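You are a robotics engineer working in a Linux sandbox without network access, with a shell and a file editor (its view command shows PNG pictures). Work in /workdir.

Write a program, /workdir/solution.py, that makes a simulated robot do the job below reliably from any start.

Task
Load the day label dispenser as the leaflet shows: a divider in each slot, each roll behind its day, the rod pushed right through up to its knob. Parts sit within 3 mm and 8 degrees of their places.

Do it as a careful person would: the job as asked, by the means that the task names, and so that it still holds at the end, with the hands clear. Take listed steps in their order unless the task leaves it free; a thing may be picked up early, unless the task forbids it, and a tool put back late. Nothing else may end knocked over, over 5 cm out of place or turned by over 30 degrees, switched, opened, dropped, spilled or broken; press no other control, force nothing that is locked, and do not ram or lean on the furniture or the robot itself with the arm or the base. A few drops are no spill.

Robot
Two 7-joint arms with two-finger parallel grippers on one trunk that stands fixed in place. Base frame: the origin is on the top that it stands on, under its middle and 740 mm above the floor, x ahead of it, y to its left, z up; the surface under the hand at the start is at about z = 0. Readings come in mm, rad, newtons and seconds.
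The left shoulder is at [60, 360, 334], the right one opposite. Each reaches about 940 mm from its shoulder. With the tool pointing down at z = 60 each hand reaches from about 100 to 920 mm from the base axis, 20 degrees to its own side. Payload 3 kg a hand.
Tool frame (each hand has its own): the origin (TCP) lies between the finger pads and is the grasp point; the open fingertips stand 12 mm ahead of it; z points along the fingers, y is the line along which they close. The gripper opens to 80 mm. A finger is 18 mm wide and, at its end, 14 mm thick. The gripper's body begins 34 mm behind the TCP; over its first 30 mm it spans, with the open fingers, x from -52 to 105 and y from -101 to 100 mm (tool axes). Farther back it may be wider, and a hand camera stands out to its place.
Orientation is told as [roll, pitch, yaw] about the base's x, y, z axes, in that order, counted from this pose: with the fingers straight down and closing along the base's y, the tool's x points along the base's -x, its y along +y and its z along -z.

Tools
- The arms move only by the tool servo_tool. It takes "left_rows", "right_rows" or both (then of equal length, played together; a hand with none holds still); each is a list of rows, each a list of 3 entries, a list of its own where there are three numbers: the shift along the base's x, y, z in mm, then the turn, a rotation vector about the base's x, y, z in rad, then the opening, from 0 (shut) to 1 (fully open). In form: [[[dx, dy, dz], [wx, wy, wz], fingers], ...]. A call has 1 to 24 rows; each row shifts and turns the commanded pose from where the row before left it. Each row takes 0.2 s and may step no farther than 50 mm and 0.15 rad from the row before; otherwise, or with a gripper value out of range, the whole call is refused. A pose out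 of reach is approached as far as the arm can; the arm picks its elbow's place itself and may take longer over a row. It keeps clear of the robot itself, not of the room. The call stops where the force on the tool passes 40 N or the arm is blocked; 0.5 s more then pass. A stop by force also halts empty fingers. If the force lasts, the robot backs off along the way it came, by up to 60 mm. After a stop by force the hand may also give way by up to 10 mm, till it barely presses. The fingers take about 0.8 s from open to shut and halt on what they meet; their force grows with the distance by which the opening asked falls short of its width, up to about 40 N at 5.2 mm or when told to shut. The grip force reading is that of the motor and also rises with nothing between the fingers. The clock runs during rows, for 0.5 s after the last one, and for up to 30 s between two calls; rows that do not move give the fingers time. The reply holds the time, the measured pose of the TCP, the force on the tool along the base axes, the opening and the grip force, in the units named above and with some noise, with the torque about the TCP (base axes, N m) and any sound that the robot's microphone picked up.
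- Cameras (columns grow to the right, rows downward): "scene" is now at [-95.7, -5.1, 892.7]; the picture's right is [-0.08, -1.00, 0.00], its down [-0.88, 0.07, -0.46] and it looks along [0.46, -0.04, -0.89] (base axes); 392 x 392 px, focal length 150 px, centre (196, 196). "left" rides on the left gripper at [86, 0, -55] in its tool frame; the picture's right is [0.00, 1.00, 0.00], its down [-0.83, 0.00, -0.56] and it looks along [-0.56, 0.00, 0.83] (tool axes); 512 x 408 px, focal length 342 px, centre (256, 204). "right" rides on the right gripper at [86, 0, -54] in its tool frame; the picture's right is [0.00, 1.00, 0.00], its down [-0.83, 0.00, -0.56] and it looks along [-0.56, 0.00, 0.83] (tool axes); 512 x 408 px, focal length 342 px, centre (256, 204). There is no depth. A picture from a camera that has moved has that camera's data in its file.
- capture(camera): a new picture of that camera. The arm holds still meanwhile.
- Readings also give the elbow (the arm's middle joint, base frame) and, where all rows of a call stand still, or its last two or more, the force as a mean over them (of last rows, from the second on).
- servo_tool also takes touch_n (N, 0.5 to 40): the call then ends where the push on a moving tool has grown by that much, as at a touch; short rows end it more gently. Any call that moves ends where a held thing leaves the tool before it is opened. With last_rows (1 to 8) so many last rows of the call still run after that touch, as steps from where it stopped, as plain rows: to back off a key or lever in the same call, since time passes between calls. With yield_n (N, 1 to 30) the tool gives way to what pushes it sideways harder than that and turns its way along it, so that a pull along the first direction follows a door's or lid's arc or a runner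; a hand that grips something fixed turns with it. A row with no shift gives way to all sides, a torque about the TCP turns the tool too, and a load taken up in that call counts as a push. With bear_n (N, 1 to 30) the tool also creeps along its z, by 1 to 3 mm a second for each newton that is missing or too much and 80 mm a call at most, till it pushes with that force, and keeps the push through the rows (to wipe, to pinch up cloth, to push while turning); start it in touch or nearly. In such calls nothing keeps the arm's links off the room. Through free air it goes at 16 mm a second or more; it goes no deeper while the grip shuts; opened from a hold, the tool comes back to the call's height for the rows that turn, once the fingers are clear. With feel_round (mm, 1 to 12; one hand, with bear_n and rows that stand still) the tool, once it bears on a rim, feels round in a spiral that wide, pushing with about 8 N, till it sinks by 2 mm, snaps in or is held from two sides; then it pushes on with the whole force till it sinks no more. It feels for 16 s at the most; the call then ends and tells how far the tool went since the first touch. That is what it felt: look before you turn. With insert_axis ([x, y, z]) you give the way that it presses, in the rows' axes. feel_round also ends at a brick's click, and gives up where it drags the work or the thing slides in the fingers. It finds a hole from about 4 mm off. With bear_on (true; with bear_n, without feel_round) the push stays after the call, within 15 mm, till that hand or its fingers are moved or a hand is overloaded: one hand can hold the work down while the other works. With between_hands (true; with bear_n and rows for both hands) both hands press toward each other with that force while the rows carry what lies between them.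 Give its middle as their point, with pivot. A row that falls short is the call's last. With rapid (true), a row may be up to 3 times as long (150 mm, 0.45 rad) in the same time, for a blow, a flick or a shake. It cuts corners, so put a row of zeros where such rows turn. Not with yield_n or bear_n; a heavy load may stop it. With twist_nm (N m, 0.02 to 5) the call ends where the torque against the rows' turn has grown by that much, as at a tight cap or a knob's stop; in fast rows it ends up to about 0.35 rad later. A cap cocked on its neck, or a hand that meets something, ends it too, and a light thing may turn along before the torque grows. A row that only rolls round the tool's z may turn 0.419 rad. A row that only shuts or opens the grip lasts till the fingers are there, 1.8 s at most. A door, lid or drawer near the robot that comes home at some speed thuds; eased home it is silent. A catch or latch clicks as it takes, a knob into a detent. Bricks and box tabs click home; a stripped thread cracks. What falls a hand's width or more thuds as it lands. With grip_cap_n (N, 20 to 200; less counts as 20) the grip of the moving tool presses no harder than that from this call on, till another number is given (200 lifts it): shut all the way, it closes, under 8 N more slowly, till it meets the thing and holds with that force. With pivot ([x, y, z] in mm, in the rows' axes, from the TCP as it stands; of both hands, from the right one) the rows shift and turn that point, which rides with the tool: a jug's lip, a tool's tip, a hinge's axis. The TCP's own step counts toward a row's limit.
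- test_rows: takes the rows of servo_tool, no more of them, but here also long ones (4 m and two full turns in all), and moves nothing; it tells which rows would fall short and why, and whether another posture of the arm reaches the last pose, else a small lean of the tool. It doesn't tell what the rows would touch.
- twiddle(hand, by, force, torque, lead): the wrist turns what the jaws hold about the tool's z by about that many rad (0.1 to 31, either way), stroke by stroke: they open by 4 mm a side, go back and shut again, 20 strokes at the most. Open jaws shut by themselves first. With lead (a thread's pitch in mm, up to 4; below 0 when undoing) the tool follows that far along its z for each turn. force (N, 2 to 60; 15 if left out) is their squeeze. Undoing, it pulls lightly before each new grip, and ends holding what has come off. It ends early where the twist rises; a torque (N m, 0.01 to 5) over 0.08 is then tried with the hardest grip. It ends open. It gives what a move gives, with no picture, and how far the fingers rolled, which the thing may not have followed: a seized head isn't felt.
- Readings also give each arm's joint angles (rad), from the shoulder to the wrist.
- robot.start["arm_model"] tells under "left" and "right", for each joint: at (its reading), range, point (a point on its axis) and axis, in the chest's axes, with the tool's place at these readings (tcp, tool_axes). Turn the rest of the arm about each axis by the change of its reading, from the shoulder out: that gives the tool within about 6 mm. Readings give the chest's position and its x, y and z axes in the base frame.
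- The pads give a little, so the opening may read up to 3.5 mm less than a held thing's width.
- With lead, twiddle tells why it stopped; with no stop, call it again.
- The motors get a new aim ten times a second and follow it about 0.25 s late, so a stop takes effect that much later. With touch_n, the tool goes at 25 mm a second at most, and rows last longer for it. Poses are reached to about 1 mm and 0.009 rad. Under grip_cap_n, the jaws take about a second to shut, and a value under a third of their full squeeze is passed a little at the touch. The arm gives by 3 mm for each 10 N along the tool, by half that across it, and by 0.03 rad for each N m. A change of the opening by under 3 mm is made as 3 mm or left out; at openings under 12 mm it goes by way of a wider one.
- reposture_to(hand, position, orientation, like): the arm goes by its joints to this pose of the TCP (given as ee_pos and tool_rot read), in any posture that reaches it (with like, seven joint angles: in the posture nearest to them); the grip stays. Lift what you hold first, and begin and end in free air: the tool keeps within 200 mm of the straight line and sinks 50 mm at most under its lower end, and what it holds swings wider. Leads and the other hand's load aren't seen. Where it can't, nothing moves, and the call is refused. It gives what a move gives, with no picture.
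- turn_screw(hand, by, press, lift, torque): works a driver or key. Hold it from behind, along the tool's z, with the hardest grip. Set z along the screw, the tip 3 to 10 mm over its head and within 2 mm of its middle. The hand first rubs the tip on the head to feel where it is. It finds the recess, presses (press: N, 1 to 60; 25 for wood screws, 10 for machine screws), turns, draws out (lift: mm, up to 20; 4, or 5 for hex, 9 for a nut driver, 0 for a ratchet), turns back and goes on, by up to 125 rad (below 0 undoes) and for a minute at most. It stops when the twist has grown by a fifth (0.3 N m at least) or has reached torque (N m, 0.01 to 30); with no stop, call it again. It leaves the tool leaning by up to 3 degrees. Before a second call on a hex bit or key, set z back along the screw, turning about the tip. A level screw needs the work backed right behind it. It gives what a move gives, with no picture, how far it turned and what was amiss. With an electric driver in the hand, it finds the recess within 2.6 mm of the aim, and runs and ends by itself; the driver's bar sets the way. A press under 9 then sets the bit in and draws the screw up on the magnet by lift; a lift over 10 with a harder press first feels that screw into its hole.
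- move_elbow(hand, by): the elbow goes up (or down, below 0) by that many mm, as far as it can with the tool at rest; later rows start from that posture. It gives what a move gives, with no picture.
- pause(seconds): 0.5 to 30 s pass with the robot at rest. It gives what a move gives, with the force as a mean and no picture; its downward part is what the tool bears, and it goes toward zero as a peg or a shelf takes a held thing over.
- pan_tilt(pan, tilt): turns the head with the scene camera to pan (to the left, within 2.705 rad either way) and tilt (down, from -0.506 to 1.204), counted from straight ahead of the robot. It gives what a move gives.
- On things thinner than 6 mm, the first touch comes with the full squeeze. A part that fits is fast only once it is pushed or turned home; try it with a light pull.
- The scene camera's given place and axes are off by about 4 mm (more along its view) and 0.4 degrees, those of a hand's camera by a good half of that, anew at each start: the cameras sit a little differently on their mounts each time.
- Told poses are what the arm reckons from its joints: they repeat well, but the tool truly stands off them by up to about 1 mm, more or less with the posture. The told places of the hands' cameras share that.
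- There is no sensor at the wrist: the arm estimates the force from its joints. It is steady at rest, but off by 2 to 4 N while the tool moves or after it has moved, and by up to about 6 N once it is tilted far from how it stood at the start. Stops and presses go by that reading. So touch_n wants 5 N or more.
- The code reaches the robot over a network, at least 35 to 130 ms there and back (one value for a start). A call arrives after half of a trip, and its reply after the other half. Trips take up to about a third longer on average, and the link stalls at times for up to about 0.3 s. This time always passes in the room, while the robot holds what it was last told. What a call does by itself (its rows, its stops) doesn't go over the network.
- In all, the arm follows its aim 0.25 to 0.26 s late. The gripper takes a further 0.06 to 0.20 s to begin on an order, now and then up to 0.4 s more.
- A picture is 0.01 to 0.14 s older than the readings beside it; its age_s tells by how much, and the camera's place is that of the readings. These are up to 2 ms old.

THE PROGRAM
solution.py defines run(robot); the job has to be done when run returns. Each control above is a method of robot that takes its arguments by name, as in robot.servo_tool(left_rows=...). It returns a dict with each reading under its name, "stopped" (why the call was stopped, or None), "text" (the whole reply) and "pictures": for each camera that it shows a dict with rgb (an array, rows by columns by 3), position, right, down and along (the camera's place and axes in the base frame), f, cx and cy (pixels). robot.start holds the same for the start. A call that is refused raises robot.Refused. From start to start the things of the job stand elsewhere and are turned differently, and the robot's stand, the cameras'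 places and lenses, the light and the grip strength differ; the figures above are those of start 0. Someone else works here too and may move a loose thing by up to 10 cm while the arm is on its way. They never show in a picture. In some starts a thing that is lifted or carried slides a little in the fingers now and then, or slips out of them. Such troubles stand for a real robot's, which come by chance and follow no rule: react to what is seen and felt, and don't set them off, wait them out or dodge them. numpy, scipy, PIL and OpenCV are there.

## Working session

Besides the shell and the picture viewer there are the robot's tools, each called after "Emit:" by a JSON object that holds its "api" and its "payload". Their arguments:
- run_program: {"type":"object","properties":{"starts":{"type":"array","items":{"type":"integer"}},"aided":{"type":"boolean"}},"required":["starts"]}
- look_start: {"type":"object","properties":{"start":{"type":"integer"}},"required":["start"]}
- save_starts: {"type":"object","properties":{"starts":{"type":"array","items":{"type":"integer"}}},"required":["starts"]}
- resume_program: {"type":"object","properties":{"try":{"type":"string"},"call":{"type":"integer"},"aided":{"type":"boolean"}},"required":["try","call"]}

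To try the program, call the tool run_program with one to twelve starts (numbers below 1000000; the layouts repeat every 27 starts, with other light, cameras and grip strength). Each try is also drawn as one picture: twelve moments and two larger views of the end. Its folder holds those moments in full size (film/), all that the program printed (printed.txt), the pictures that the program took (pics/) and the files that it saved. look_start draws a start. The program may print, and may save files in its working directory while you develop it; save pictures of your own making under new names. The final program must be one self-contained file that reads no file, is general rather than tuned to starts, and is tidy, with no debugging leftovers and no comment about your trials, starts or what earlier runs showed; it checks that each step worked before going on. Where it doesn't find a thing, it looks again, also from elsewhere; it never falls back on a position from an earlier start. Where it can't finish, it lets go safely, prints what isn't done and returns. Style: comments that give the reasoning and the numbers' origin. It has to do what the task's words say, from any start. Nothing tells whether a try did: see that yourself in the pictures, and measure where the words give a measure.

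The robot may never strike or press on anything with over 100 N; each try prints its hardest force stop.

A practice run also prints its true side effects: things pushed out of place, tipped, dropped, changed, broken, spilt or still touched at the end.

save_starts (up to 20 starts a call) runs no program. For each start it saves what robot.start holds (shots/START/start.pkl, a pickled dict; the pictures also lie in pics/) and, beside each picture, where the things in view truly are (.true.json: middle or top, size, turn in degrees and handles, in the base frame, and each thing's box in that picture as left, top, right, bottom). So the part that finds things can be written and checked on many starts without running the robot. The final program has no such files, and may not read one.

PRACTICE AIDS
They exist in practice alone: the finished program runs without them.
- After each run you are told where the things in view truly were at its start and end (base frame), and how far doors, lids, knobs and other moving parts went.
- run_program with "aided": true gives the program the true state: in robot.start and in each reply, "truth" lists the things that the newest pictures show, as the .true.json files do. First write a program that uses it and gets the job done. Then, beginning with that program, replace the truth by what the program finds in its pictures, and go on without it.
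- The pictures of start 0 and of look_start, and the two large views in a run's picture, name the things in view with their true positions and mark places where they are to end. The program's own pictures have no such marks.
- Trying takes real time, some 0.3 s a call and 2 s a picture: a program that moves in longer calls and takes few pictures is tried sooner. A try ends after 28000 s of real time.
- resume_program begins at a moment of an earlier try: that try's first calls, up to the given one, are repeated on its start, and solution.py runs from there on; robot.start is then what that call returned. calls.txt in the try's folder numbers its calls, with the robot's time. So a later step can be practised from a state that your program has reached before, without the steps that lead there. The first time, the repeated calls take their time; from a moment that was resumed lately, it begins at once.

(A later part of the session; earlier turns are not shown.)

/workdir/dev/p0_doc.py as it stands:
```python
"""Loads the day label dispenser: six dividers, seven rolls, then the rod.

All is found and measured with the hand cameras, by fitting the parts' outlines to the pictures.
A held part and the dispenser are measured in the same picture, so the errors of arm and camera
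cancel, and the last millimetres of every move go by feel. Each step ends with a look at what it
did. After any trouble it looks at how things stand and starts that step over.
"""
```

View /tmp/a.png

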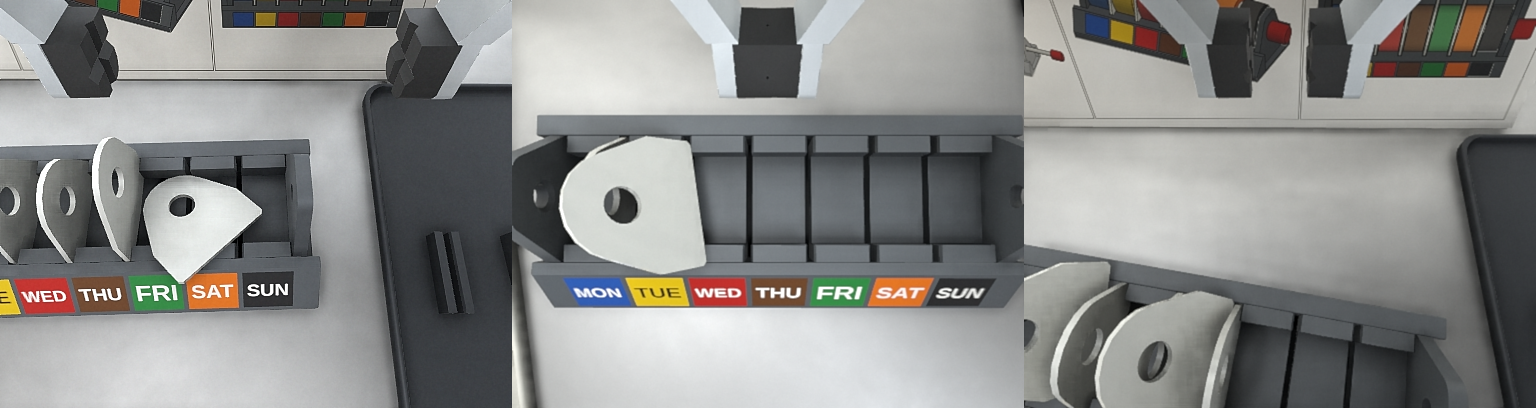

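```bash
cd /workdir; ls dev; wc dev/p0_doc.py dev/p1_vision.py dev/p2_hand.py dev/p3_job.py; cat dev/p3_job.py
```

```text
aided.py
base.py
build.sh
chk.py
dbg.py
e_cen.py
e_div.py
e_drop.py
e_grip.py
e_q.py
e_r2.py
e_r3.py
e_rod.py
e_roll.py
e_set.py
e_settle.py
e_slide.py
e_t.py
e_w.py
ed.py
fell.py
final.sh
m1.py
m2.py
m3.py
m4.py
miss.py
mont.py
old_p1.py
old_p2.py
old_p3.py
p0_doc.py
p1_vision.py
p2_hand.py
p3_job.py
p9_debug.py
pk.py
rodlog.sh
seg.sh
show.py
sum.py
t1.py
t10.py
t11.py
t12.py
t13.py
t14.py
t15.py
t16.py
t17.py
t18.py
t19.py
t2.py
t20.py
t21.py
t22.py
t23.py
t24.py
t25.py
t26.py
t27.py
t28.py
t3.py
t4.py
t5.py
t6.py
t7.py
t8.py
t9.py
track.py
vis.py
    7    84   449 dev/p0_doc.py
  542  3605 26628 dev/p1_vision.py
  207  1311 10285 dev/p2_hand.py
  791  5358 43181 dev/p3_job.py
 1547 10358 80543 total


# ---------------------------------------------------------------- grips
class Grip:
    """A way to hold a part: the tool's pose in the part's frame, the width held and the opening to come with."""

    def __init__(self, kind, pose, width, opening, cost):
        self.kind, self.pose, self.width, self.opening, self.cost = kind, pose, width, opening, cost


END_ON = np.c_[-Z, X, -Y]  # the fingers along a part's axis, the camera on the side of its foot

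# By its faces a divider is held between hole and top, and a roll on the wall between core and rim.
# By its tread a roll can be set right down in its bay. A part that lies flat can only be taken
# end-on, and the other hand then takes it over by its faces.
DIVIDER_GRIPS = [Grip("faces", tool((0, 0, 12), LEAN), 3, 16, 0), Grip("faces", tool((0, 0, 12), 0.3), 3, 16, 0),
                 Grip("faces", tool((0, 0, 12), 0.0), 3, 16, 1),
                 *(Grip("end-on", Pose((0, 8, -28), END_ON @ turn(Y * lean)), 2 * DIVIDER_HALF, OPEN, 4 + 3 * abs(lean))
                   for lean in (0.0, 0.3, -0.3))]


def odd_grips():
    """For a fallen divider that offers none of those: any grip that holds, only to lay it where there is room."""
    centre, points = np.array([0, 0, -13.0]), np.linspace(DIVIDER[:, None], DIVIDER, 40).reshape(-1, 3)
    for spin in np.radians(np.arange(0, 360, 15)):
        frame = Pose(centre, turn(Y * spin) @ END_ON)
        across, along, _ = frame.inverse()(points).T
        for aside in (0, -11, 11, -22, 22):
            # The edges that the pads meet there, and 3 to either side: it would slip out of too steep a wedge.
            spans = [along[np.abs(across - aside - shift) < 6] for shift in (0, -3, 3)]
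            width, wedge = np.ptp(spans[0]), abs(np.ptp(spans[1]) - np.ptp(spans[2])) / 6
            if width < 73 and wedge < 0.7:
                line = frame @ Pose((aside, spans[0].min() + width / 2, 0))
                for lean in np.arange(-4, 5) * 0.35:
                    yield Grip("odd", line @ Pose(R=turn(Y * lean)) @ Pose(-8 * Z), width, OPEN,
                               10 + abs(aside) / 11 + 2 * wedge + max(width - 66, 0) / 4 + 1.5 * abs(lean))
        yield Grip("odd", Pose(centre, turn(Y * spin)) @ tool((0, 0, 21)), 3, 16, 10)


ODD_GRIPS = list(odd_grips())
ROLL_GRIPS = [Grip("faces", tool((0, 0, 24)), 2 * ROLL_HALF, 42, 0),
              Grip("tread", tool((0, 0, 5), 0.0, np.pi / 2), 2 * ROLL_RADIUS, 68, 1.5),
              Grip("tread", tool((0, 0, 0), 0.35, np.pi / 2) @ Pose((0, 0, -6)), 2 * ROLL_RADIUS, 68, 2.5),
              *(Grip("end-on", Pose((0, 9, 0), END_ON @ turn(Y * lean)), 2 * ROLL_RADIUS, 68, 4 + 3 * lean)
                for lean in (0.0, 0.3))]
SPARE_PLACE = np.array([-125.0, 0, 0])  # in front of the dispenser, where the counter is free and both hands reach
ROD_GAP = 18.0  # between the rod's tip and the wall while it is lined up


def grips_on(part, pose, odd):
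    """(grip, the part's pose as that grip has it) for all grips from above, the handiest first."""
    if part.spins > 1:
        top = unit(Z + 0.001 * X - pose.R[:, 1] * (pose.R[:, 1] @ (Z + 0.001 * X)))
        pose = Pose(pose.p, np.c_[np.cross(pose.R[:, 1], top), pose.R[:, 1], top])
    turned = [pose @ Pose(R=turn(Y * spin)) for spin in np.arange(part.spins) * 2 * np.pi / part.spins]
    options = [(grip, alike) for grip in (ROLL_GRIPS if part.spins > 1 else DIVIDER_GRIPS + ODD_GRIPS * odd)
               for alike in turned + [each @ FLIP for each in turned] if (alike @ grip.pose).R[2, 2] < -0.55]
    usual = tool((0, 0, 0), LEAN)
    return sorted(options, key=lambda o: o[0].cost + np.linalg.norm(spin_between(o[1] @ o[0].pose, usual)))


def way_out(pose):
    """The steepest way up on which open fingers slide past what is between them."""
    closing = pose.R[:, 1]
    return unit(Z - closing * closing[2])


# ---------------------------------------------------------------- the job
class Job:
    def __init__(self, robot):
        readings = dict(robot.start)
        self.robot = robot
        self.hands = self.left, self.right = [Hand(robot, name, readings) for name in ("left", "right")]
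        self.hand = self.right  # the one that is at work
        self.dispenser, self.leaflet = None, skin(LEAFLET)
        self.divider, self.rolls = Divider(), [Roll(day) for day in range(7)]
        self.slots, self.bays, self.rod_home = [False] * 6, [False] * 7, False
        self.in_doubt = False  # something went wrong, so a part may be anywhere
        self.failed_grips, self.holders = [], []

    # ---- getting about and finding the dispenser

    def other(self, hand):
        return self.left if hand is self.right else self.right

    def park(self, hand):
        # To get at a fallen part the other hand may have to come far over to this side.
        place = tool((400, (550 if self.in_doubt else 470) * hand.side, 300), 0.45)
        if np.linalg.norm(hand.aim.p - place.p) > 5:
            try:
                hand.rise(150)
                hand.go(place)
            except Stuck:
                hand.unwind()
                hand.go(place)

    def use(self, hand):
        """Makes room for this hand. If its fingers didn't show well at the start, it calibrates its camera now."""
        self.park(self.other(hand))
        self.hand = hand
        for x in (320, 260, 390):
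            if hand.mount is None:
                hand.open(OPEN)
                hand.mount = find_mount(hand.look_from(hand.eye_at((x, (x - 200) * hand.side, 430), 0.45)), hand.lens)
        if hand.mount is None:
            raise Trouble(f"the {hand.name} camera could not be calibrated")
        return hand

    def survey(self, ys):
        """Pictures from high up, each of about 340 x 640 of the counter: its middle strip, the near, the far, and again."""
        for x, z, pitch, aside in ((320, 430, 0.45, 0), (300, 400, 0.75, 60), (400, 400, 0.35, -60), (280, 380, 0.4, -90)):
            for y in ys:
                hand = self.hand
                if hand.held is None and abs(y) > 150:
                    hand = self.use(self.left if y > 0 else self.right)
                hand.rise(150)
                place = hand.eye_at((x, y + aside, z), pitch)
                if hand.reaches(place):
                    yield hand.look_from(place)

    def seek_dispenser(self):
        for view in self.survey((-60, 140, -140)):
            found = find_dispenser(view)
            if found is not None:
                self.dispenser = upright(found.p * (1, 1, 0), found.yaw)
                return
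        raise Trouble("the dispenser is nowhere to be seen")

    def sight_dispenser(self, view):
        """Measures the dispenser anew. Its height is left free, which takes up what is wrong in the arm's own pose."""
        pose, share = fit([view], label_shape, self.dispenser, (5, 5, 5, 0, 0, 0.1))
        if share < 0.7:
            pose = find_dispenser(view)
        if pose is not None:
            self.dispenser = view.dispenser = pose
        log("dispenser", pose, share)
        return pose is not None

    def hover(self, hand, place):
        """Brings the hand to place(), which hangs on where the dispenser is, and gives a picture from there."""
        for tries_left in (3, 2, 1, 0):
            view = hand.look_from(place())
            if self.sight_dispenser(view):
                if np.linalg.norm(place().p - hand.aim.p) < 10:
                    return view
            elif tries_left:
                self.seek_dispenser()
            elif self.in_doubt:  # it has just been found from above, so a fallen part hides its patches here
                view.dispenser = self.dispenser
                return view
        raise Trouble("the dispenser doesn't stay in sight")

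    def look_down(self, y):
        """A close picture of the dispenser from over this place on the rod's line."""
        hand = self.hand
        return self.hover(hand, lambda: hand.eye_at(self.dispenser((-8, y, 215)), LEAN, self.dispenser.yaw))

    def align(self, views):
        """Makes pictures agree on where the dispenser is, which takes out the arm's own errors between them."""
        for view in views:
            view.camera = self.dispenser @ view.dispenser.inverse() @ view.camera
            view.dispenser = self.dispenser
        return views

    def slot(self, k):
        return self.dispenser @ Pose((0, (2.5 - k) * PITCH, DIVIDER_SEAT))

    def bay(self, day):
        return self.dispenser @ Pose((0, (3 - day) * PITCH, ROLL_SEAT))

    def on_dispenser(self, point):
        return (np.abs(self.dispenser.inverse()(point)[:2] - (-9, 0)) < (58, 135)).all()

    def loaded(self):
        """(part, pose) of all that is in its place."""
        return ([(self.divider, self.slot(k)) for k in range(6) if self.slots[k]]
                + [(roll, self.bay(roll.day)) for roll in self.rolls if self.bays[roll.day]])

    # ---- taking dividers and rolls

    def obstacles(self, loose=()):
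        """Points on what a hand could hit: leaflet, empty holders, dispenser, its load and the given loose parts."""
        return np.concatenate([self.leaflet] + self.holders + [self.dispenser(skin(piece)) for piece in DISPENSER]
                              + [pose(skin(part.corners)) for part, pose in self.loaded() + list(loose)])

    def neighbours(self, views, part, place):
        """(part, pose) of the loose dividers and rolls in the views, but for the given part at its place."""
        found = []
        for other in [self.divider] * (not all(self.slots)) + [roll for roll in self.rolls if not self.bays[roll.day]]:
            seen = [(miss, pose) for view in views for miss, pose, _ in other.find(view)
                    if miss < 2.5 and not self.on_dispenser(pose.p)
                    and np.linalg.norm(view.at_height(view.project(pose.p), place[2]) - place) > 20]
            seen.sort(key=lambda match: match[0])
            # There is one roll of each day; a second match is a shadow or a holder.
            found += [(other, pose) for _, pose in (seen if other is self.divider else seen[:other is not part])]
        return found

    def has_failed(self, at, alike=0.98):
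        """Whether the fingers have missed at this place before, closing along much the same line."""
        return any(np.linalg.norm(at.p - failed.p) < 15 and abs(at.R[:, 1] @ failed.R[:, 1]) >= alike
                   for _, failed in self.failed_grips)

    def without_load(self, view):
        """Blacks out the seated dividers, so that they don't merge with one that has fallen among them."""
        for k in np.flatnonzero(self.slots):
            view.grey[silhouette(view, self.slot(k)(DIVIDER))] = 0
        return view

    def inspect(self, hand, part, near):
        """The pose of the part near a point (None if there is none), and the two close pictures that tell it."""
        hand.rise()
        # Two views in line with the edge of a tray or the dispenser could both take it for a fallen divider's.
        aside = np.array([35 * self.in_doubt, 45, 0])
        for pitch in (LEAN, 0.9, 0.25, 0.0):
            eyes = [hand.eye_on(np.r_[near[:2], 30], 205, pitch).shifted(side * aside) for side in (1, -1)]
            if all(clearance(eye, OPEN, self.leaflet) > 15 for eye in eyes) and hand.reaches(*eyes):
                try:
                    views = [self.without_load(hand.look_from(eye)) for eye in eyes]
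                except Stuck:
                    continue
                pose, share = part.measure(views, near)
                log("inspect", part.name, pose, share)
                if pose is None or not -8 < pose(part.corners)[:, 2].min() < 60:
                    return None, views
                # A slot or bay hides up to a third of a part. Stray edges give two thirds of a divider seen edge-on.
                fallen = part is self.divider and abs(pose.R[1, 1]) < 0.8
                return pose if share > (0.7 if fallen else 0.5 if self.on_dispenser(pose.p) else 0.58) else None, views
        return None, []

    def sightings(self, view, part, strict):
        """Where the part may be in a picture from high up, in the order in which to go for it."""
        # At first only clear matches count, and only those seen from above, where neighbours don't overlap.
        most, aside = (3.0, 150) if strict else (4.5, 400)
        found = []
        for miss, pose, hull in part.find(self.without_load(view)):
            # What has fallen on the dispenser is in the way. It is dark, so anything light there is worth a look.
            if self.in_doubt and self.on_dispenser(pose.p):
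                light = part is self.divider and np.mean(view.grey[filled(view, hull)] > 140) > 0.3
                if miss < most or light and self.dispenser.inverse()(pose.p)[0] > -36:  # behind the days' white print
                    found.append((miss - 100, pose))
            elif miss < most and abs(pose.p[1] - view.camera.p[1]) < aside and pose.p[0] < LEAFLET[0, 0]:
                # What stands is in the way of what lies. The nearest goes first, so none is carried over the rest.
                lying = part is self.divider and pose.R[2, 2] < 0.5
                found.append((miss + 10 * lying + 0.03 * np.clip(abs(pose.p[1] - self.dispenser.p[1]), 190, 320), pose))
        return [pose.p for _, pose in sorted(found, key=lambda match: match[0])]

    def fetch(self, part, home):
        """Finds a part that isn't in its place yet and takes it. home is how far left of the dispenser its tray is."""
        visited, awkward = [], []
        zones = (0, home, -home) if self.in_doubt else (home, 0, -home)
        for count, view in enumerate(self.survey([self.dispenser.p[1] + zone for zone in zones])):
            for near in self.sightings(view, part, strict=count < len(zones)):
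                if any(np.linalg.norm(near - place) < 15 for place in visited):
                    continue
                visited.append(near)
                aside = near[1] - self.dispenser.p[1]
                first = self.hand if abs(aside) < 130 else self.left if aside > 0 else self.right
                for hand, odd in ((first, False), (self.other(first), True), (first, True)):
                    pose, close = self.inspect(self.use(hand), part, near)
< truncated lines 337-591 >
...T - KNOB / 2, 0))):
                    continue
                # Two pictures from either side of it give its height and slope.
                centre = rod((0, -SHAFT * 0.6, 0)) * (1, 1, 0)
                places = [hand.eye_at(centre + side * rod.R[:, 0] + Z * 420, 0.45) for side in (-70, 70)]
                if not self.use(hand).reaches(*places):
                    places = [hand.eye_at(centre + (60, side, 400), 0.6) for side in (-70, 70)]
                views = [hand.look_from(place) for place in places]
                pixels = [min(map(middle, knob_blobs(each)), default=None,
                              key=lambda pixel: np.linalg.norm(pixel - each.project(rod((0, -SHAFT, 0))))) for each in views]
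                if any(pixel is None for pixel in pixels):
                    continue
                rod, score = rod_from_knob(views, meeting_point(views, pixels), rod.yaw + np.radians(np.arange(-12, 12, 0.3)),
                                           np.radians(np.arange(-25, 25, 0.6)))
                rod, share = fit(views, rod_shape, rod, (3, 3, 3, 0.02, 0, 0.02), (3, 2, 2))
                log("rod", rod, score, share)
                if share > 0.45 and score > 3.5:
                    return rod_pose(rod((0, -SHAFT, 0)), rod.p)
        raise Trouble("the rod is nowhere to be seen")

    def rod_line(self, inside, roll):
        """The rod's pose with its tip this far inside the Sunday wall, rolled about itself."""
        return self.dispenser @ Pose((0, inside - WALL, HOLE), turn(Y * roll))

    def rod_grips(self, hand, rod, distances, slants):
        """(grip, approach) for the grips on the shaft that are clear and in reach.

        distances count from the tip; a slant is a lean away from the shoulder and one along the rod.
        """
        obstacles = self.obstacles()
        for distance, (lean, pitch), sense in itertools.product(distances, slants, (1, -1)):
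            at = rod @ tool((0, -distance, 0), pitch, sense * np.pi / 2)
            at = Pose(at.p, turn(np.cross(Z, unit(at.p - hand.shoulder)) * lean) @ at.R)
            at = at.shifted(Z * max(0.0, 13.5 - at.p[2]))  # the fingertips reach 12 past the grasp point
            approach = [hand.above(at.shifted(Z * 30)), at.shifted(Z * 30)]
            if not self.has_failed(at, 0.0) and clearance(at, 26, obstacles) > 0 and hand.reaches(*approach, at):
                yield Grip("shaft", rod.inverse() @ at, 2 * SHAFT_RADIUS, 26, 0), approach

    def lifting_rod(self, hand, at, rod):
        """The way up for a hand that holds the rod. If its tip is in the wall's hole, it is drawn out first."""
        tip = self.dispenser.inverse()(rod.p)
        caught = max(tip[1] + WALL + 15, 0) if self.on_dispenser(rod.p) and 35 < tip[2] < 56 else 0
        drawn = at.shifted(-rod.R[:, 1] * caught)
        return [drawn, drawn.shifted(Z * 30), hand.above(drawn)]

    def take_rod(self, hand, rod):
        """Picks the rod up and lines it up with the holes. Gives the wrist's roll there; None if the arm can't do it."""
        # It has to be fed in past its centre of mass, 141 from the tip, before it can be let go.
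        for grip, approach in self.rod_grips(hand, rod, (172, 195, 218, 241), ((0.0, 0), (0.1, 0), (0.2, 0))):
            at = rod @ grip.pose
            lift = self.lifting_rod(hand, at, rod)
            for roll in (0.0, 0.2, 0.35, 0.45, 0.55, 0.62):
                # The line passes close to the shoulder; tested 6 nearer still, it leaves room for later corrections.
                feed = [(self.rod_line(inside, roll) @ grip.pose).shifted(-X * 6)
                        for inside in np.linspace(-ROD_GAP, -grip.pose.p[1] - 20, 6)]
                # It is swung round where its tip stays short of the leaflet.
                place = np.array([365, feed[0].p[1] - 20, 125])
                carry = [Pose(place, at.R), Pose(place, feed[0].R), Pose((feed[0].p + place) / 2, feed[0].R),
                         feed[0].shifted(X * 6)]
                if hand.reaches(*approach, at, *lift, *carry, *feed):
                    log("rod plan", grip.pose, roll)
                    self.pick_up(hand, grip, rod, approach, 7.5)
                    hand.go(*lift[:2], step=10)
                    hand.go(lift[2], *carry, step=30)
                    return roll
        return None

    def shift_rod(self, hand, rod):
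        """Takes a rod that lies badly by any part of its shaft, and lays it where there is room."""
        slants = ((0, 0.0), (0, 0.5), (0, -0.5), (0, 0.8), (0, -0.8))
        for grip, approach in self.rod_grips(hand, rod, (141, 115, 165, 90, 190, 65, 215, 40, 240), slants):
            log("rod shift", grip.pose)
            self.pick_up(hand, grip, rod, approach, 11)
            self.set_down(hand)
            self.failed_grips = []
            return
        self.failed_grips = []
        raise Trouble("the rod lies out of reach")

    def watch_rod(self, eye, pitches):
        """A picture of the Sunday end by the free hand, from as near as the other arm leaves it room."""
        for pitch, (distance, roll) in itertools.product(pitches, ((270, -0.4), (320, -0.5), (370, -0.6))):
            def place():
                return eye.eye_on(self.dispenser((-15, -90, 40)), distance, pitch, self.dispenser.yaw, roll)
            if eye.reaches(place().shifted(-Y * 30), place()):  # with room to spare, as the other hand will come nearer
                return self.hover(eye, place)
        raise Trouble("the free hand can't get a view of the rod")

    def sight_rod(self, hand):
        """Measures the held rod against the dispenser with the other hand's camera, from above and from the front."""
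        eye, reach = self.other(hand), -hand.grip.pose.p[1]
        views = self.align([self.watch_rod(eye, pitches) for pitches in ((LEAN, 0.7), (-0.1, 0.05, 0.2, 0.35))])
        expected = hand.pose @ hand.held
        rod = rod_pose(expected((0, -SHAFT, 0)), expected.p)
        # It may have slid or tipped far between the pads; across them it is off only by the arms' own errors.
        slide = unit(np.cross(rod.R[:, 1], hand.pose.R[:, 1]))
        near, far, across = grid((12, 2), (40, 1), (4, 1)).T[:, :, None]
        starts, ends = (point + amount * slide + across * hand.pose.R[:, 1]
                        for point, amount in ((rod((0, -reach, 0)), near), (rod.p, far)))
        best, _ = best_shaft(views, starts, ends)
        along = unit(ends[best] - starts[best])
        guess = rod_pose(starts[best] - along * (SHAFT - reach), starts[best] + along * reach)
        seen, share = fit(views, rod_shape, guess, (3, 1, 3, 0.02, 0, 0.02), (3, 2, 2))
        log("held rod", rod.inverse() @ guess, rod.inverse() @ seen, share)
        if share < 0.45:
            raise Trouble("the held rod doesn't show")
        hand.held = hand.pose.inverse() @ seen @ rod.inverse() @ expected

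    def feed_rod(self, hand, roll):
        """Feeds the held rod in until the fingers are 20 from the wall, and lets go."""
        def at(inside):
            return hand.holding_at(self.rod_line(inside, roll))

        eye = self.other(hand)
        self.sight_rod(hand)
        for _ in range(4):
            hand.go(at(-ROD_GAP), rest=1)
            self.sight_rod(hand)
            hand.go(at(-8), step=10)
            # The dispenser slides at about the force that counts as a touch, so see that it stayed put.
            before, left = self.dispenser, hand.feel(at(14), 8, tries=2)
            seen = self.sight_dispenser(eye.look())
            moved = np.linalg.norm((self.dispenser.p - before.p)[:2])
            log("rod in", left, moved)
            self.park(eye)
            if left < 4 and seen and moved < 3:
                left = hand.feel(at(-hand.grip.pose.p[1] - 20), 8)
                log("rod fed", left)
                if self.dispenser.inverse()((hand.pose @ hand.held).p)[1] + WALL > 145:
                    hand.open(22)
                    hand.go(hand.aim @ Pose((0, 0, -35)), step=20)
                    return
            if not hand.play([at(-ROD_GAP)], 10):
                hand.open(22)  # to lift it now would lift the dispenser
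                break
            roll = min(roll + 0.15, 0.62)  # in case it was the arm's reach that ended the feed
        raise Trouble("the rod doesn't go in")

    def knob_gap(self):
        """How far the knob stands off the Sunday wall; None if it isn't on the line of the holes."""
        hand = self.use(self.right)
        hand.rise(150)
        views = self.align([self.hover(hand, lambda: hand.eye_at(self.dispenser((x, -110, 280)), pitch, self.dispenser.yaw))
                            for x, pitch in ((-50, 0.4), (20, 0.65))])
        into = self.dispenser.inverse()
        for hulls in itertools.product(*map(knob_blobs, views)):
            x, y, z = into(meeting_point(views, [middle(hull) for hull in hulls]))
            # The wall may hide its inner end. Of its outer end the rounded upper edge shows, 10 over its axis.
            ends = [into(view.at_height(hull, HOLE + 10))[:, 1].min() for view, hull in zip(views, hulls)]
            if abs(x) < 6 and abs(z - HOLE) < 12 and -WALL - 130 < y < -WALL and np.ptp(ends) < 4:
                log("knob", -WALL - KNOB - np.array(ends), x, y, z)
                return -WALL - KNOB - np.mean(ends)
        return None

    def push_rod(self, gap):
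        """Pushes on the knob's end with the side of the shut fingers, which are 18 wide."""
        hand = self.right

        def behind(distance, back=0.0):
            return self.dispenser @ tool((0, -WALL - KNOB - 9 - distance, HOLE), 0.0, np.pi / 2, roll) @ Pose(-Z * back)

        for roll in (0.0, 0.2, 0.4, 0.6, 0.8):
            way = [hand.above(behind(gap + 12, 45)), behind(gap + 12, 45), behind(gap + 12)]
            if hand.reaches(*way, *(behind(distance).shifted(-X * 6) for distance in np.linspace(gap + 12, 0, 5))):
                break
        else:
            raise Trouble("the knob is out of reach")
        hand.opening = 0
        hand.go(*way[:2], step=30)
        if hand.feel(way[2]) < 5:
            left = hand.feel(behind(-2), 8)  # less than it takes to slide the dispenser
            log("rod pushed", roll, left)
        back = hand.aim.shifted(-self.dispenser.R[:, 1] * 10)
        hand.go(back, back @ Pose(-Z * 60), step=20)

    def load_rod(self):
        gap = self.knob_gap() if self.in_doubt else None
        if gap is None:
            hand = self.use(self.right)
            rod = self.locate_rod(hand)
            roll = self.take_rod(hand, rod)
            if roll is None:
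                self.shift_rod(hand, rod)
                raise Trouble("the rod had to be laid elsewhere first")
            self.feed_rod(hand, roll)
            gap = self.knob_gap()
        for _ in range(3):
            if gap is None or gap < 1.5:
                break
            self.push_rod(gap)
            gap = self.knob_gap()
        if gap is None or gap >= 1.5:
            raise Trouble("the rod isn't home")
        self.rod_home = True

    # ---- the whole job

    def set_down(self, hand):
        """Lowers what the hand holds until it rests, and lets go: the rod beside the dispenser, the rest before it."""
        if hand.grip.kind == "shaft":
            rod = hand.aim @ hand.held
            way = self.lifting_rod(hand, hand.aim, rod)
            if not hand.play(way[:1], 10):
                return hand.open(hand.grip.opening)  # it is stuck: to lift it would lift the dispenser
            hand.go(*way[1:], step=20)
            # Across the tray's rims, behind its holders, the fingers have room on both sides of it.
            places = [hand.holding_at(upright((412, self.dispenser.p[1] - 310, TRAVEL), yaw) @ Pose(Y * 141))
                      for yaw in (0.0, np.pi, rod.yaw)]
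            hand.play([next((place for place in places if hand.reaches(place, place.shifted(Z * -115))), places[-1])], 30)
        else:
            hand.rise()
            # A divider held by its faces is set down aslant: standing, it would hardly show against the counter.
            slant = tool((0, 0, 0), LEAN, 0.0, 0.25).R if hand.grip.width == Divider.thickness else hand.aim.R
            hand.play([Pose(self.dispenser(SPARE_PLACE + Z * TRAVEL), slant)], 30)
        hand.feel(Pose(hand.aim.p * (1, 1, 0), hand.aim.R), 6, tries=3)
        hand.open(hand.grip.opening)

    def recover(self, let_go, stuck):
        """Gets the hands up and free after trouble. A divider or roll may stay in the hand for another try."""
        hand, any_trouble = self.hand, contextlib.suppress(Trouble, self.robot.Refused)
        with any_trouble:
            self.park(self.other(hand))
        with any_trouble:
            if hand.held is not None and (let_go or hand.grip.kind not in ("faces", "tread")):
                self.set_down(hand)
        with any_trouble:
            hand.rise()
        with any_trouble:
            if stuck and hand.held is None:
                self.park(hand)
                hand.unwind()

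    def attempt(self, step, *arguments):
        """Runs a step, and again after any trouble; it then begins by looking at how things stand."""
        patience = 18
        while patience > 0:
            try:
                step(*arguments)
                self.in_doubt, self.failed_grips = False, []
                return
            except (Trouble, self.robot.Refused) as trouble:
                print(f"Trouble: {trouble}.")
                log("TROUBLE", trouble)
                self.in_doubt = True
                bumped = isinstance(trouble, Bumped)
                patience -= 6 if bumped else 1  # what is in the way shouldn't be hit over and over
                self.recover(bumped or patience <= 0 or patience % 3 == 0, isinstance(trouble, Stuck))
        raise Trouble("a step failed time after time")

    def do(self):
        for hand in self.hands:
            self.attempt(hand.rise, 350)  # over the leaflet, beside which they start
        for hand in self.hands:
            self.attempt(self.use, hand)
        self.attempt(self.seek_dispenser)
        while not all(self.slots):
            self.attempt(self.load_divider)
        for roll in self.rolls:
            if not self.bays[roll.day]:
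                self.attempt(self.load_roll, roll)
        self.attempt(self.load_rod)
        self.attempt(self.settle_rolls)

    def undone(self):
        return ([f"divider {k + 1}" for k in range(6) if not self.slots[k]]
                + [roll.name for roll in self.rolls if not self.bays[roll.day]] + ["rod"] * (not self.rod_home))


def run(robot):
    job = Job(robot)
    try:
        job.do()
        print("The dispenser is loaded.")
    except Trouble as trouble:
        print(f"Giving up: {trouble}. Not in place: {', '.join(job.undone()) or 'a roll may be off centre'}.")
    for hand in job.hands:
        with contextlib.suppress(Trouble, robot.Refused):
            job.park(hand)
```

```bash
cd /workdir; sed -n 232,495p dev/p3_job.py
```

```text
        # At first only clear matches count, and only those seen from above, where neighbours don't overlap.
        most, aside = (3.0, 150) if strict else (4.5, 400)
        found = []
        for miss, pose, hull in part.find(self.without_load(view)):
            # What has fallen on the dispenser is in the way. It is dark, so anything light there is worth a look.
            if self.in_doubt and self.on_dispenser(pose.p):
                light = part is self.divider and np.mean(view.grey[filled(view, hull)] > 140) > 0.3
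                if miss < most or light and self.dispenser.inverse()(pose.p)[0] > -36:  # behind the days' white print
                    found.append((miss - 100, pose))
            elif miss < most and abs(pose.p[1] - view.camera.p[1]) < aside and pose.p[0] < LEAFLET[0, 0]:
                # What stands is in the way of what lies. The nearest goes first, so none is carried over the rest.
                lying = part is self.divider and pose.R[2, 2] < 0.5
                found.append((miss + 10 * lying + 0.03 * np.clip(abs(pose.p[1] - self.dispenser.p[1]), 190, 320), pose))
        return [pose.p for _, pose in sorted(found, key=lambda match: match[0])]

    def fetch(self, part, home):
        """Finds a part that isn't in its place yet and takes it. home is how far left of the dispenser its tray is."""
        visited, awkward = [], []
        zones = (0, home, -home) if self.in_doubt else (home, 0, -home)
        for count, view in enumerate(self.survey([self.dispenser.p[1] + zone for zone in zones])):
            for near in self.sightings(view, part, strict=count < len(zones)):
                if any(np.linalg.norm(near - place) < 15 for place in visited):
                    continue
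                visited.append(near)
                aside = near[1] - self.dispenser.p[1]
                first = self.hand if abs(aside) < 130 else self.left if aside > 0 else self.right
                for hand, odd in ((first, False), (self.other(first), True), (first, True)):
                    pose, close = self.inspect(self.use(hand), part, near)
                    if pose is None or any(np.linalg.norm(pose.p - seat.p) < 6 for _, seat in self.loaded()):
                        break
                    obstacles = self.obstacles(self.neighbours([view] + close, part, pose.p))
                    if self.take(hand, part, pose, np.r_[obstacles, black_tray_rim(view, self.dispenser)], odd):
                        return
                else:
                    awkward.append(pose)
            if awkward and (self.on_dispenser(awkward[0].p) or count >= len(zones) - 1):
                self.failed_grips = []
                raise Trouble(f"no hand can get at the {part.name}")
        raise Trouble(f"the {part.name} is nowhere to be seen")

    def take(self, hand, part, pose, obstacles, odd):
        """Grips the part in the handiest way that is clear and in reach, and lifts it. False if there is no such way."""
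        obstacles = obstacles[np.linalg.norm(obstacles - pose.p, axis=1) < 200]
        failures = [kind for kind, at in self.failed_grips if np.linalg.norm(at.p - pose.p) < 40]
        for low, high in ((3, np.inf), (-1, 3)):  # a tight way is still worth a try, as the hand goes by feel
            for grip, alike in sorted(grips_on(part, pose, odd), key=lambda option: failures.count(option[0].kind)):
                at = alike @ grip.pose
                out = way_out(at)
                gap = min(clearance(at.shifted(out * back), grip.opening, obstacles) for back in (0, 15, 35))
                # Among fallen parts the hand goes by feel from higher up.
                approach = [hand.above(at.shifted(out * 55)), at.shifted(out * 55)] + [at.shifted(out * 32)] * (not self.in_doubt)
                if low < gap <= high and not self.has_failed(at) and hand.reaches(*approach, at):
                    log("take", hand.name, grip.kind, at, gap)
                    self.pick_up(hand, grip, alike, approach, 4.8 if grip.opening == OPEN else 7.5 if grip.kind == "end-on" else 3)
                    if part is self.divider and pose.R[2, 2] > 0.99 and not self.on_dispenser(pose.p):
                        self.holders.append(pose(skin(HOLDER)))
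                    hand.go(at.shifted(out * 20), step=8)  # slowly out of its holder
                    hand.go(*approach[1::-1], step=30)
                    if grip.kind == "end-on":
                        self.hand_over(hand, part)
                    elif grip.kind == "odd":
                        raise Trouble("the divider has to be laid elsewhere first")
                    return True
        return False

    def pick_up(self, hand, grip, pose, approach, slack):
        """slack is how far short the fingers may come down on something and still be deep enough."""
        at = pose @ grip.pose
        self.failed_grips.append((grip.kind, at))  # until it has worked
        hand.grip, hand.opening = grip, grip.opening
        hand.go(*approach, step=30)
        if grip.opening == OPEN:
            # A flat divider's edges are met with the fingertips on the counter: softly, and then not pressing on it.
            hand.feel(at.shifted(way_out(at) * 8))
            left = hand.feel(at, 8, step=1.5)
            hand.go(hand.aim.shifted(Z * max(hand.pose.p[2] - hand.aim.p[2] - 0.3, 0)))
        else:
            left = hand.feel(at)
        log("felt", left)
        if left > slack or not hand.grasp(pose, grip.width):
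            hand.open(grip.opening)
            hand.go(*approach[::-1], step=30)
            raise Trouble("the fingers missed the part")
        self.failed_grips.pop()

    def sight_held(self, hand, view, shape, spread):
        """Measures how the part sits in the fingers."""
        part, share = fit([view], shape, view.tool @ hand.held, spread, (8, 5, 3, 2, 2), np.inf)
        log("held", (view.tool @ hand.held).inverse() @ part, share)
        if share > 0.5:
            hand.held = view.tool.inverse() @ part

    def hand_over(self, giver, part):
        """Passes a part that is held end-on to the other hand. They meet as a V, at right angles to each other."""
        taker = self.other(giver)
        grip = DIVIDER_GRIPS[0] if part is self.divider else ROLL_GRIPS[0]
        giver.rise(175)
        view = giver.look_from(tool((360, 0, 175), -np.pi / 4, -giver.side * np.pi / 2))
        self.sight_held(giver, view, part.shape, (1, 2, 4, 0.01, 0.02 * (part.spins == 1), 0.02))
        pose = giver.pose @ giver.held
        pose = pose if pose.R[0, 0] > 0 else pose @ FLIP  # the taker's camera toward the robot
        taker.open(OPEN)
        view = taker.look_from((pose @ grip.pose).shifted(pose.R[:, 2] * 60))
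        # It may have tipped between the giver's pads, which shows only from here.
        starts = [giver.pose @ Pose(R=turn(Y * tip)) @ giver.pose.inverse() @ pose for tip in np.arange(-3, 4) * 0.12]
        seen, share = max((fit([view], part.shape, start, (2, 3, 0, 0.03, 0, 0.03), (8, 5, 3, 2, 2), np.inf)
                           for start in starts), key=lambda result: result[1])
        log("hand over", pose.inverse() @ seen, share)
        pose = seen if share > 0.4 else pose
        at = pose @ grip.pose
        taker.opening = grip.width + 14
        taker.go(at.shifted(pose.R[:, 2] * 30), step=10)
        if taker.feel(at) > 3 or not taker.grasp(pose, grip.width):
            taker.open(grip.opening)
            taker.go(at.shifted(pose.R[:, 2] * 60))
            raise Trouble("the other hand missed the part")
        taker.grip, self.hand = grip, taker
        giver.open(OPEN)
        giver.go(giver.aim @ Pose((0, 0, -60)), step=20)
        self.use(taker)

    # ---- dividers

    def insert_divider(self, hand, k):
        depth = SLOT_RIM + DIVIDER_FOOT - DIVIDER_SEAT

        def at(lift, back=0.0, aside=0.0, tip=0.0):
            """The tool pose with the divider's lower front corner this far from its seat, tipped about that corner."""
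            corner = np.array([-DIVIDER_HALF, 0, -DIVIDER_FOOT])
            return hand.holding_at(self.slot(k) @ Pose(corner + (back, aside, lift), turn(-Y * tip)) @ Pose(-corner))

        def aim_from(lift):
            self.sight_held(hand, self.hover(hand, lambda: at(lift)), divider_shape, (2, 2, 0, 0, 0, 0.02))

        aim_from(depth + 60)  # its foot passes 20 over the end wall and the other dividers
        for attempt, aside in enumerate((0, 0, 0.9, -0.9, 0, 1.8, -1.8)):
            hand.go(at(depth + 20), step=20)
            if attempt:
                aim_from(depth + 20)
                # Corner first: it finds the slot with room to spare, and the slot's end then lines the divider up.
                hand.go(at(depth + 9, 2.5, aside, 0.14))
                if hand.feel(at(depth - 6, 2.5, aside, 0.14)) > 3:
                    continue
                hand.play([at(depth - 6, -1.2, aside, tip) for tip in (0.14, 0.07, 0.0)], 2.0)
            left = hand.feel(at(-1.5, -0.3 * bool(attempt), aside), slack=3)
            log("divider in", k, attempt, left)
            if left < depth - 6:  # well past the rim; it stops short by as much as it has slid down in the fingers
                hand.open(16)
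                hand.go(hand.aim.shifted(Z * 30), step=15)
                return
            # The camera sees it edge-on and can't tell such a slide, but the touch on the rim does.
            if left > depth + 5:
                hand.held = hand.held @ Pose(-Z * (left - depth - 2))
        raise Trouble("the divider doesn't go into its slot")

    def regrip_divider(self, hand):
        """Stands the held divider on the counter, which squares it, and grips it afresh. It can't fall meanwhile."""
        pose = self.dispenser @ Pose(SPARE_PLACE + Z * DIVIDER_FOOT)
        at = pose @ hand.grip.pose
        hand.go(hand.above(at), at.shifted(Z * 30), step=30)
        hand.feel(at.shifted(-Z * 2), 6)
        hand.open(12)
        hand.go(at, step=5)
        if not hand.grasp(pose, hand.grip.width):
            raise Trouble("the fingers missed the divider")
        hand.rise()

    def check_slots(self, slots):
        """Notes which of these slots hold a divider. Seen from both sides, its lean can't pass for its height."""
        first, last = ((2.5 - k) * PITCH for k in (slots[0], slots[-1]))
        ys = np.linspace(min(first + 70, 140), max(last - 70, -110), 2 + len(slots) // 3)
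        views = self.align([self.look_down(y) for y in ys])
        for k in slots:
            near = [view for view, y in zip(views, ys) if abs(y - (2.5 - k) * PITCH) < 110]
            pose, share = fit(near, seated_divider_shape, self.slot(k), (2, 1, 4, 0.03, 0.03, 0), (6, 4, 3, 2))
            off = self.slot(k).inverse() @ pose
            log("slot", k, off, share)
            # Light against the dark dispenser, its top blurs outward and reads 1.5 high.
            self.slots[k] = share > 0.45 and np.linalg.norm(off.p - 1.5 * Z) < 2.0

    def load_divider(self):
        """Fills the first empty slot."""
        if self.hand.held is not None:
            self.regrip_divider(self.hand)
        elif self.in_doubt:
            self.check_slots([k for k in range(6) if not self.slots[k]])
        if not all(self.slots):
            if self.hand.held is None:
                self.fetch(self.divider, -260)
            k = self.slots.index(False)
            self.insert_divider(self.hand, k)
            self.check_slots([k])
            if not self.slots[k]:
                raise Trouble("the divider doesn't sit in its slot")

    # ---- rolls

    def insert_roll(self, hand, roll):
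        by_faces = hand.grip.kind == "faces"
        side = FLIP if not by_faces and hand is self.left else Pose()  # across the bay, the camera is outward

        def at(lift):
            return hand.holding_at(self.bay(roll.day) @ Pose(Z * lift, turn(Y * pitch)) @ side)

        # It stood on a flat when it was taken. Set down on one again, it stays where it is put.
        for pitch in np.arange(3) * 2 * np.pi / ROLL_FLATS if by_faces else (0.0, 0.12):
            if hand.reaches(at(72), at(10)):
                break
        view = self.hover(hand, lambda: at(72))  # it passes 20 over the other rolls
        self.sight_held(hand, view, roll.shape, (2, 2, 5, 0, 0, 0) if by_faces else (1, 3, 4, 0.05, 0, 0))
        hand.go(at(56))
        # On its faces the fingers are wider than the bay, so they stop just over the dividers and it drops the rest.
        low = at(0).shifted(Z * (86.5 + self.dispenser.p[2] - at(0).p[2])) if by_faces else at(0)
        left = hand.feel(low)
        log("roll in", roll.day, pitch, left)
        if left > (10 if by_faces else 20):
            raise Trouble("the roll doesn't go into its bay")
        hand.open(hand.grip.width + 8)
        hand.go(hand.aim.shifted(Z * (20 if by_faces else 45)), step=15)

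    def check_bay(self, roll):
        """Notes whether the roll is in its bay, and gives its pose in the bay's frame."""
        view = self.look_down((3 - roll.day) * PITCH)
        pose, share = fit([view], roll.shape, self.bay(roll.day), (3, 3, 0, 0, 0, 0.1), (6, 3, 2))
        off = self.bay(roll.day).inverse() @ pose
        tread = cv2.convexHull(view.project(pose(roll.corners * (1, 0.8, 1))).astype(np.float32))[:, 0]
        self.bays[roll.day] = share > 0.4 and np.linalg.norm(off.p) < 5 and roll.fills(view, tread)
        back = tread_middle(view, self.bay(roll.day))
        log("bay", roll.day, off, share, back, self.bays[roll.day])
        off.p[0] = off.p[0] if back is None else back
        return off

    def centre_roll(self, roll, off):
        """A roll has some 2.5 of play each way. Pushed, it would roll back, so it is lifted by its tread and moved."""
        def at(shift):
            return self.bay(roll.day) @ Pose(shift) @ tool((0, 0, 5), 0.0, -hand.side * np.pi / 2)

        for hand in (self.hand, self.other(self.hand)):
            if self.use(hand).reaches(at(Z * 70), at(Z * 0)):
                break
        lies = off.p * (1, 1, 0)
        hand.opening = 66
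        self.hover(hand, lambda: at(Z * 70))  # the arm's errors hang on its posture, so it looks in this one
        hand.go(at(lies + Z * 35))
        if hand.feel(at(lies)) < 3:
            hand.open(2 * ROLL_RADIUS - 3)  # half the full squeeze, which kicks it less as it is let go
            hand.play([at(lies + Z), at(Z), at(Z * 0), at(Z * 0)], 2.0)
            hand.open(62)
        hand.go(at(Z * 45), step=15)
        hand.rise()

    def load_roll(self, roll):
        if self.hand.held is None and self.in_doubt:
            self.check_bay(roll)
        if not self.bays[roll.day]:
            if self.hand.held is None:
                self.fetch(roll, 290)
            self.insert_roll(self.hand, roll)
            self.check_bay(roll)
            if not self.bays[roll.day]:
                raise Trouble("the roll doesn't sit in its bay")

    def settle_rolls(self):
        """Comes last, as a roll creeps on for a while after it is let go, and again when the dispenser is nudged."""
```

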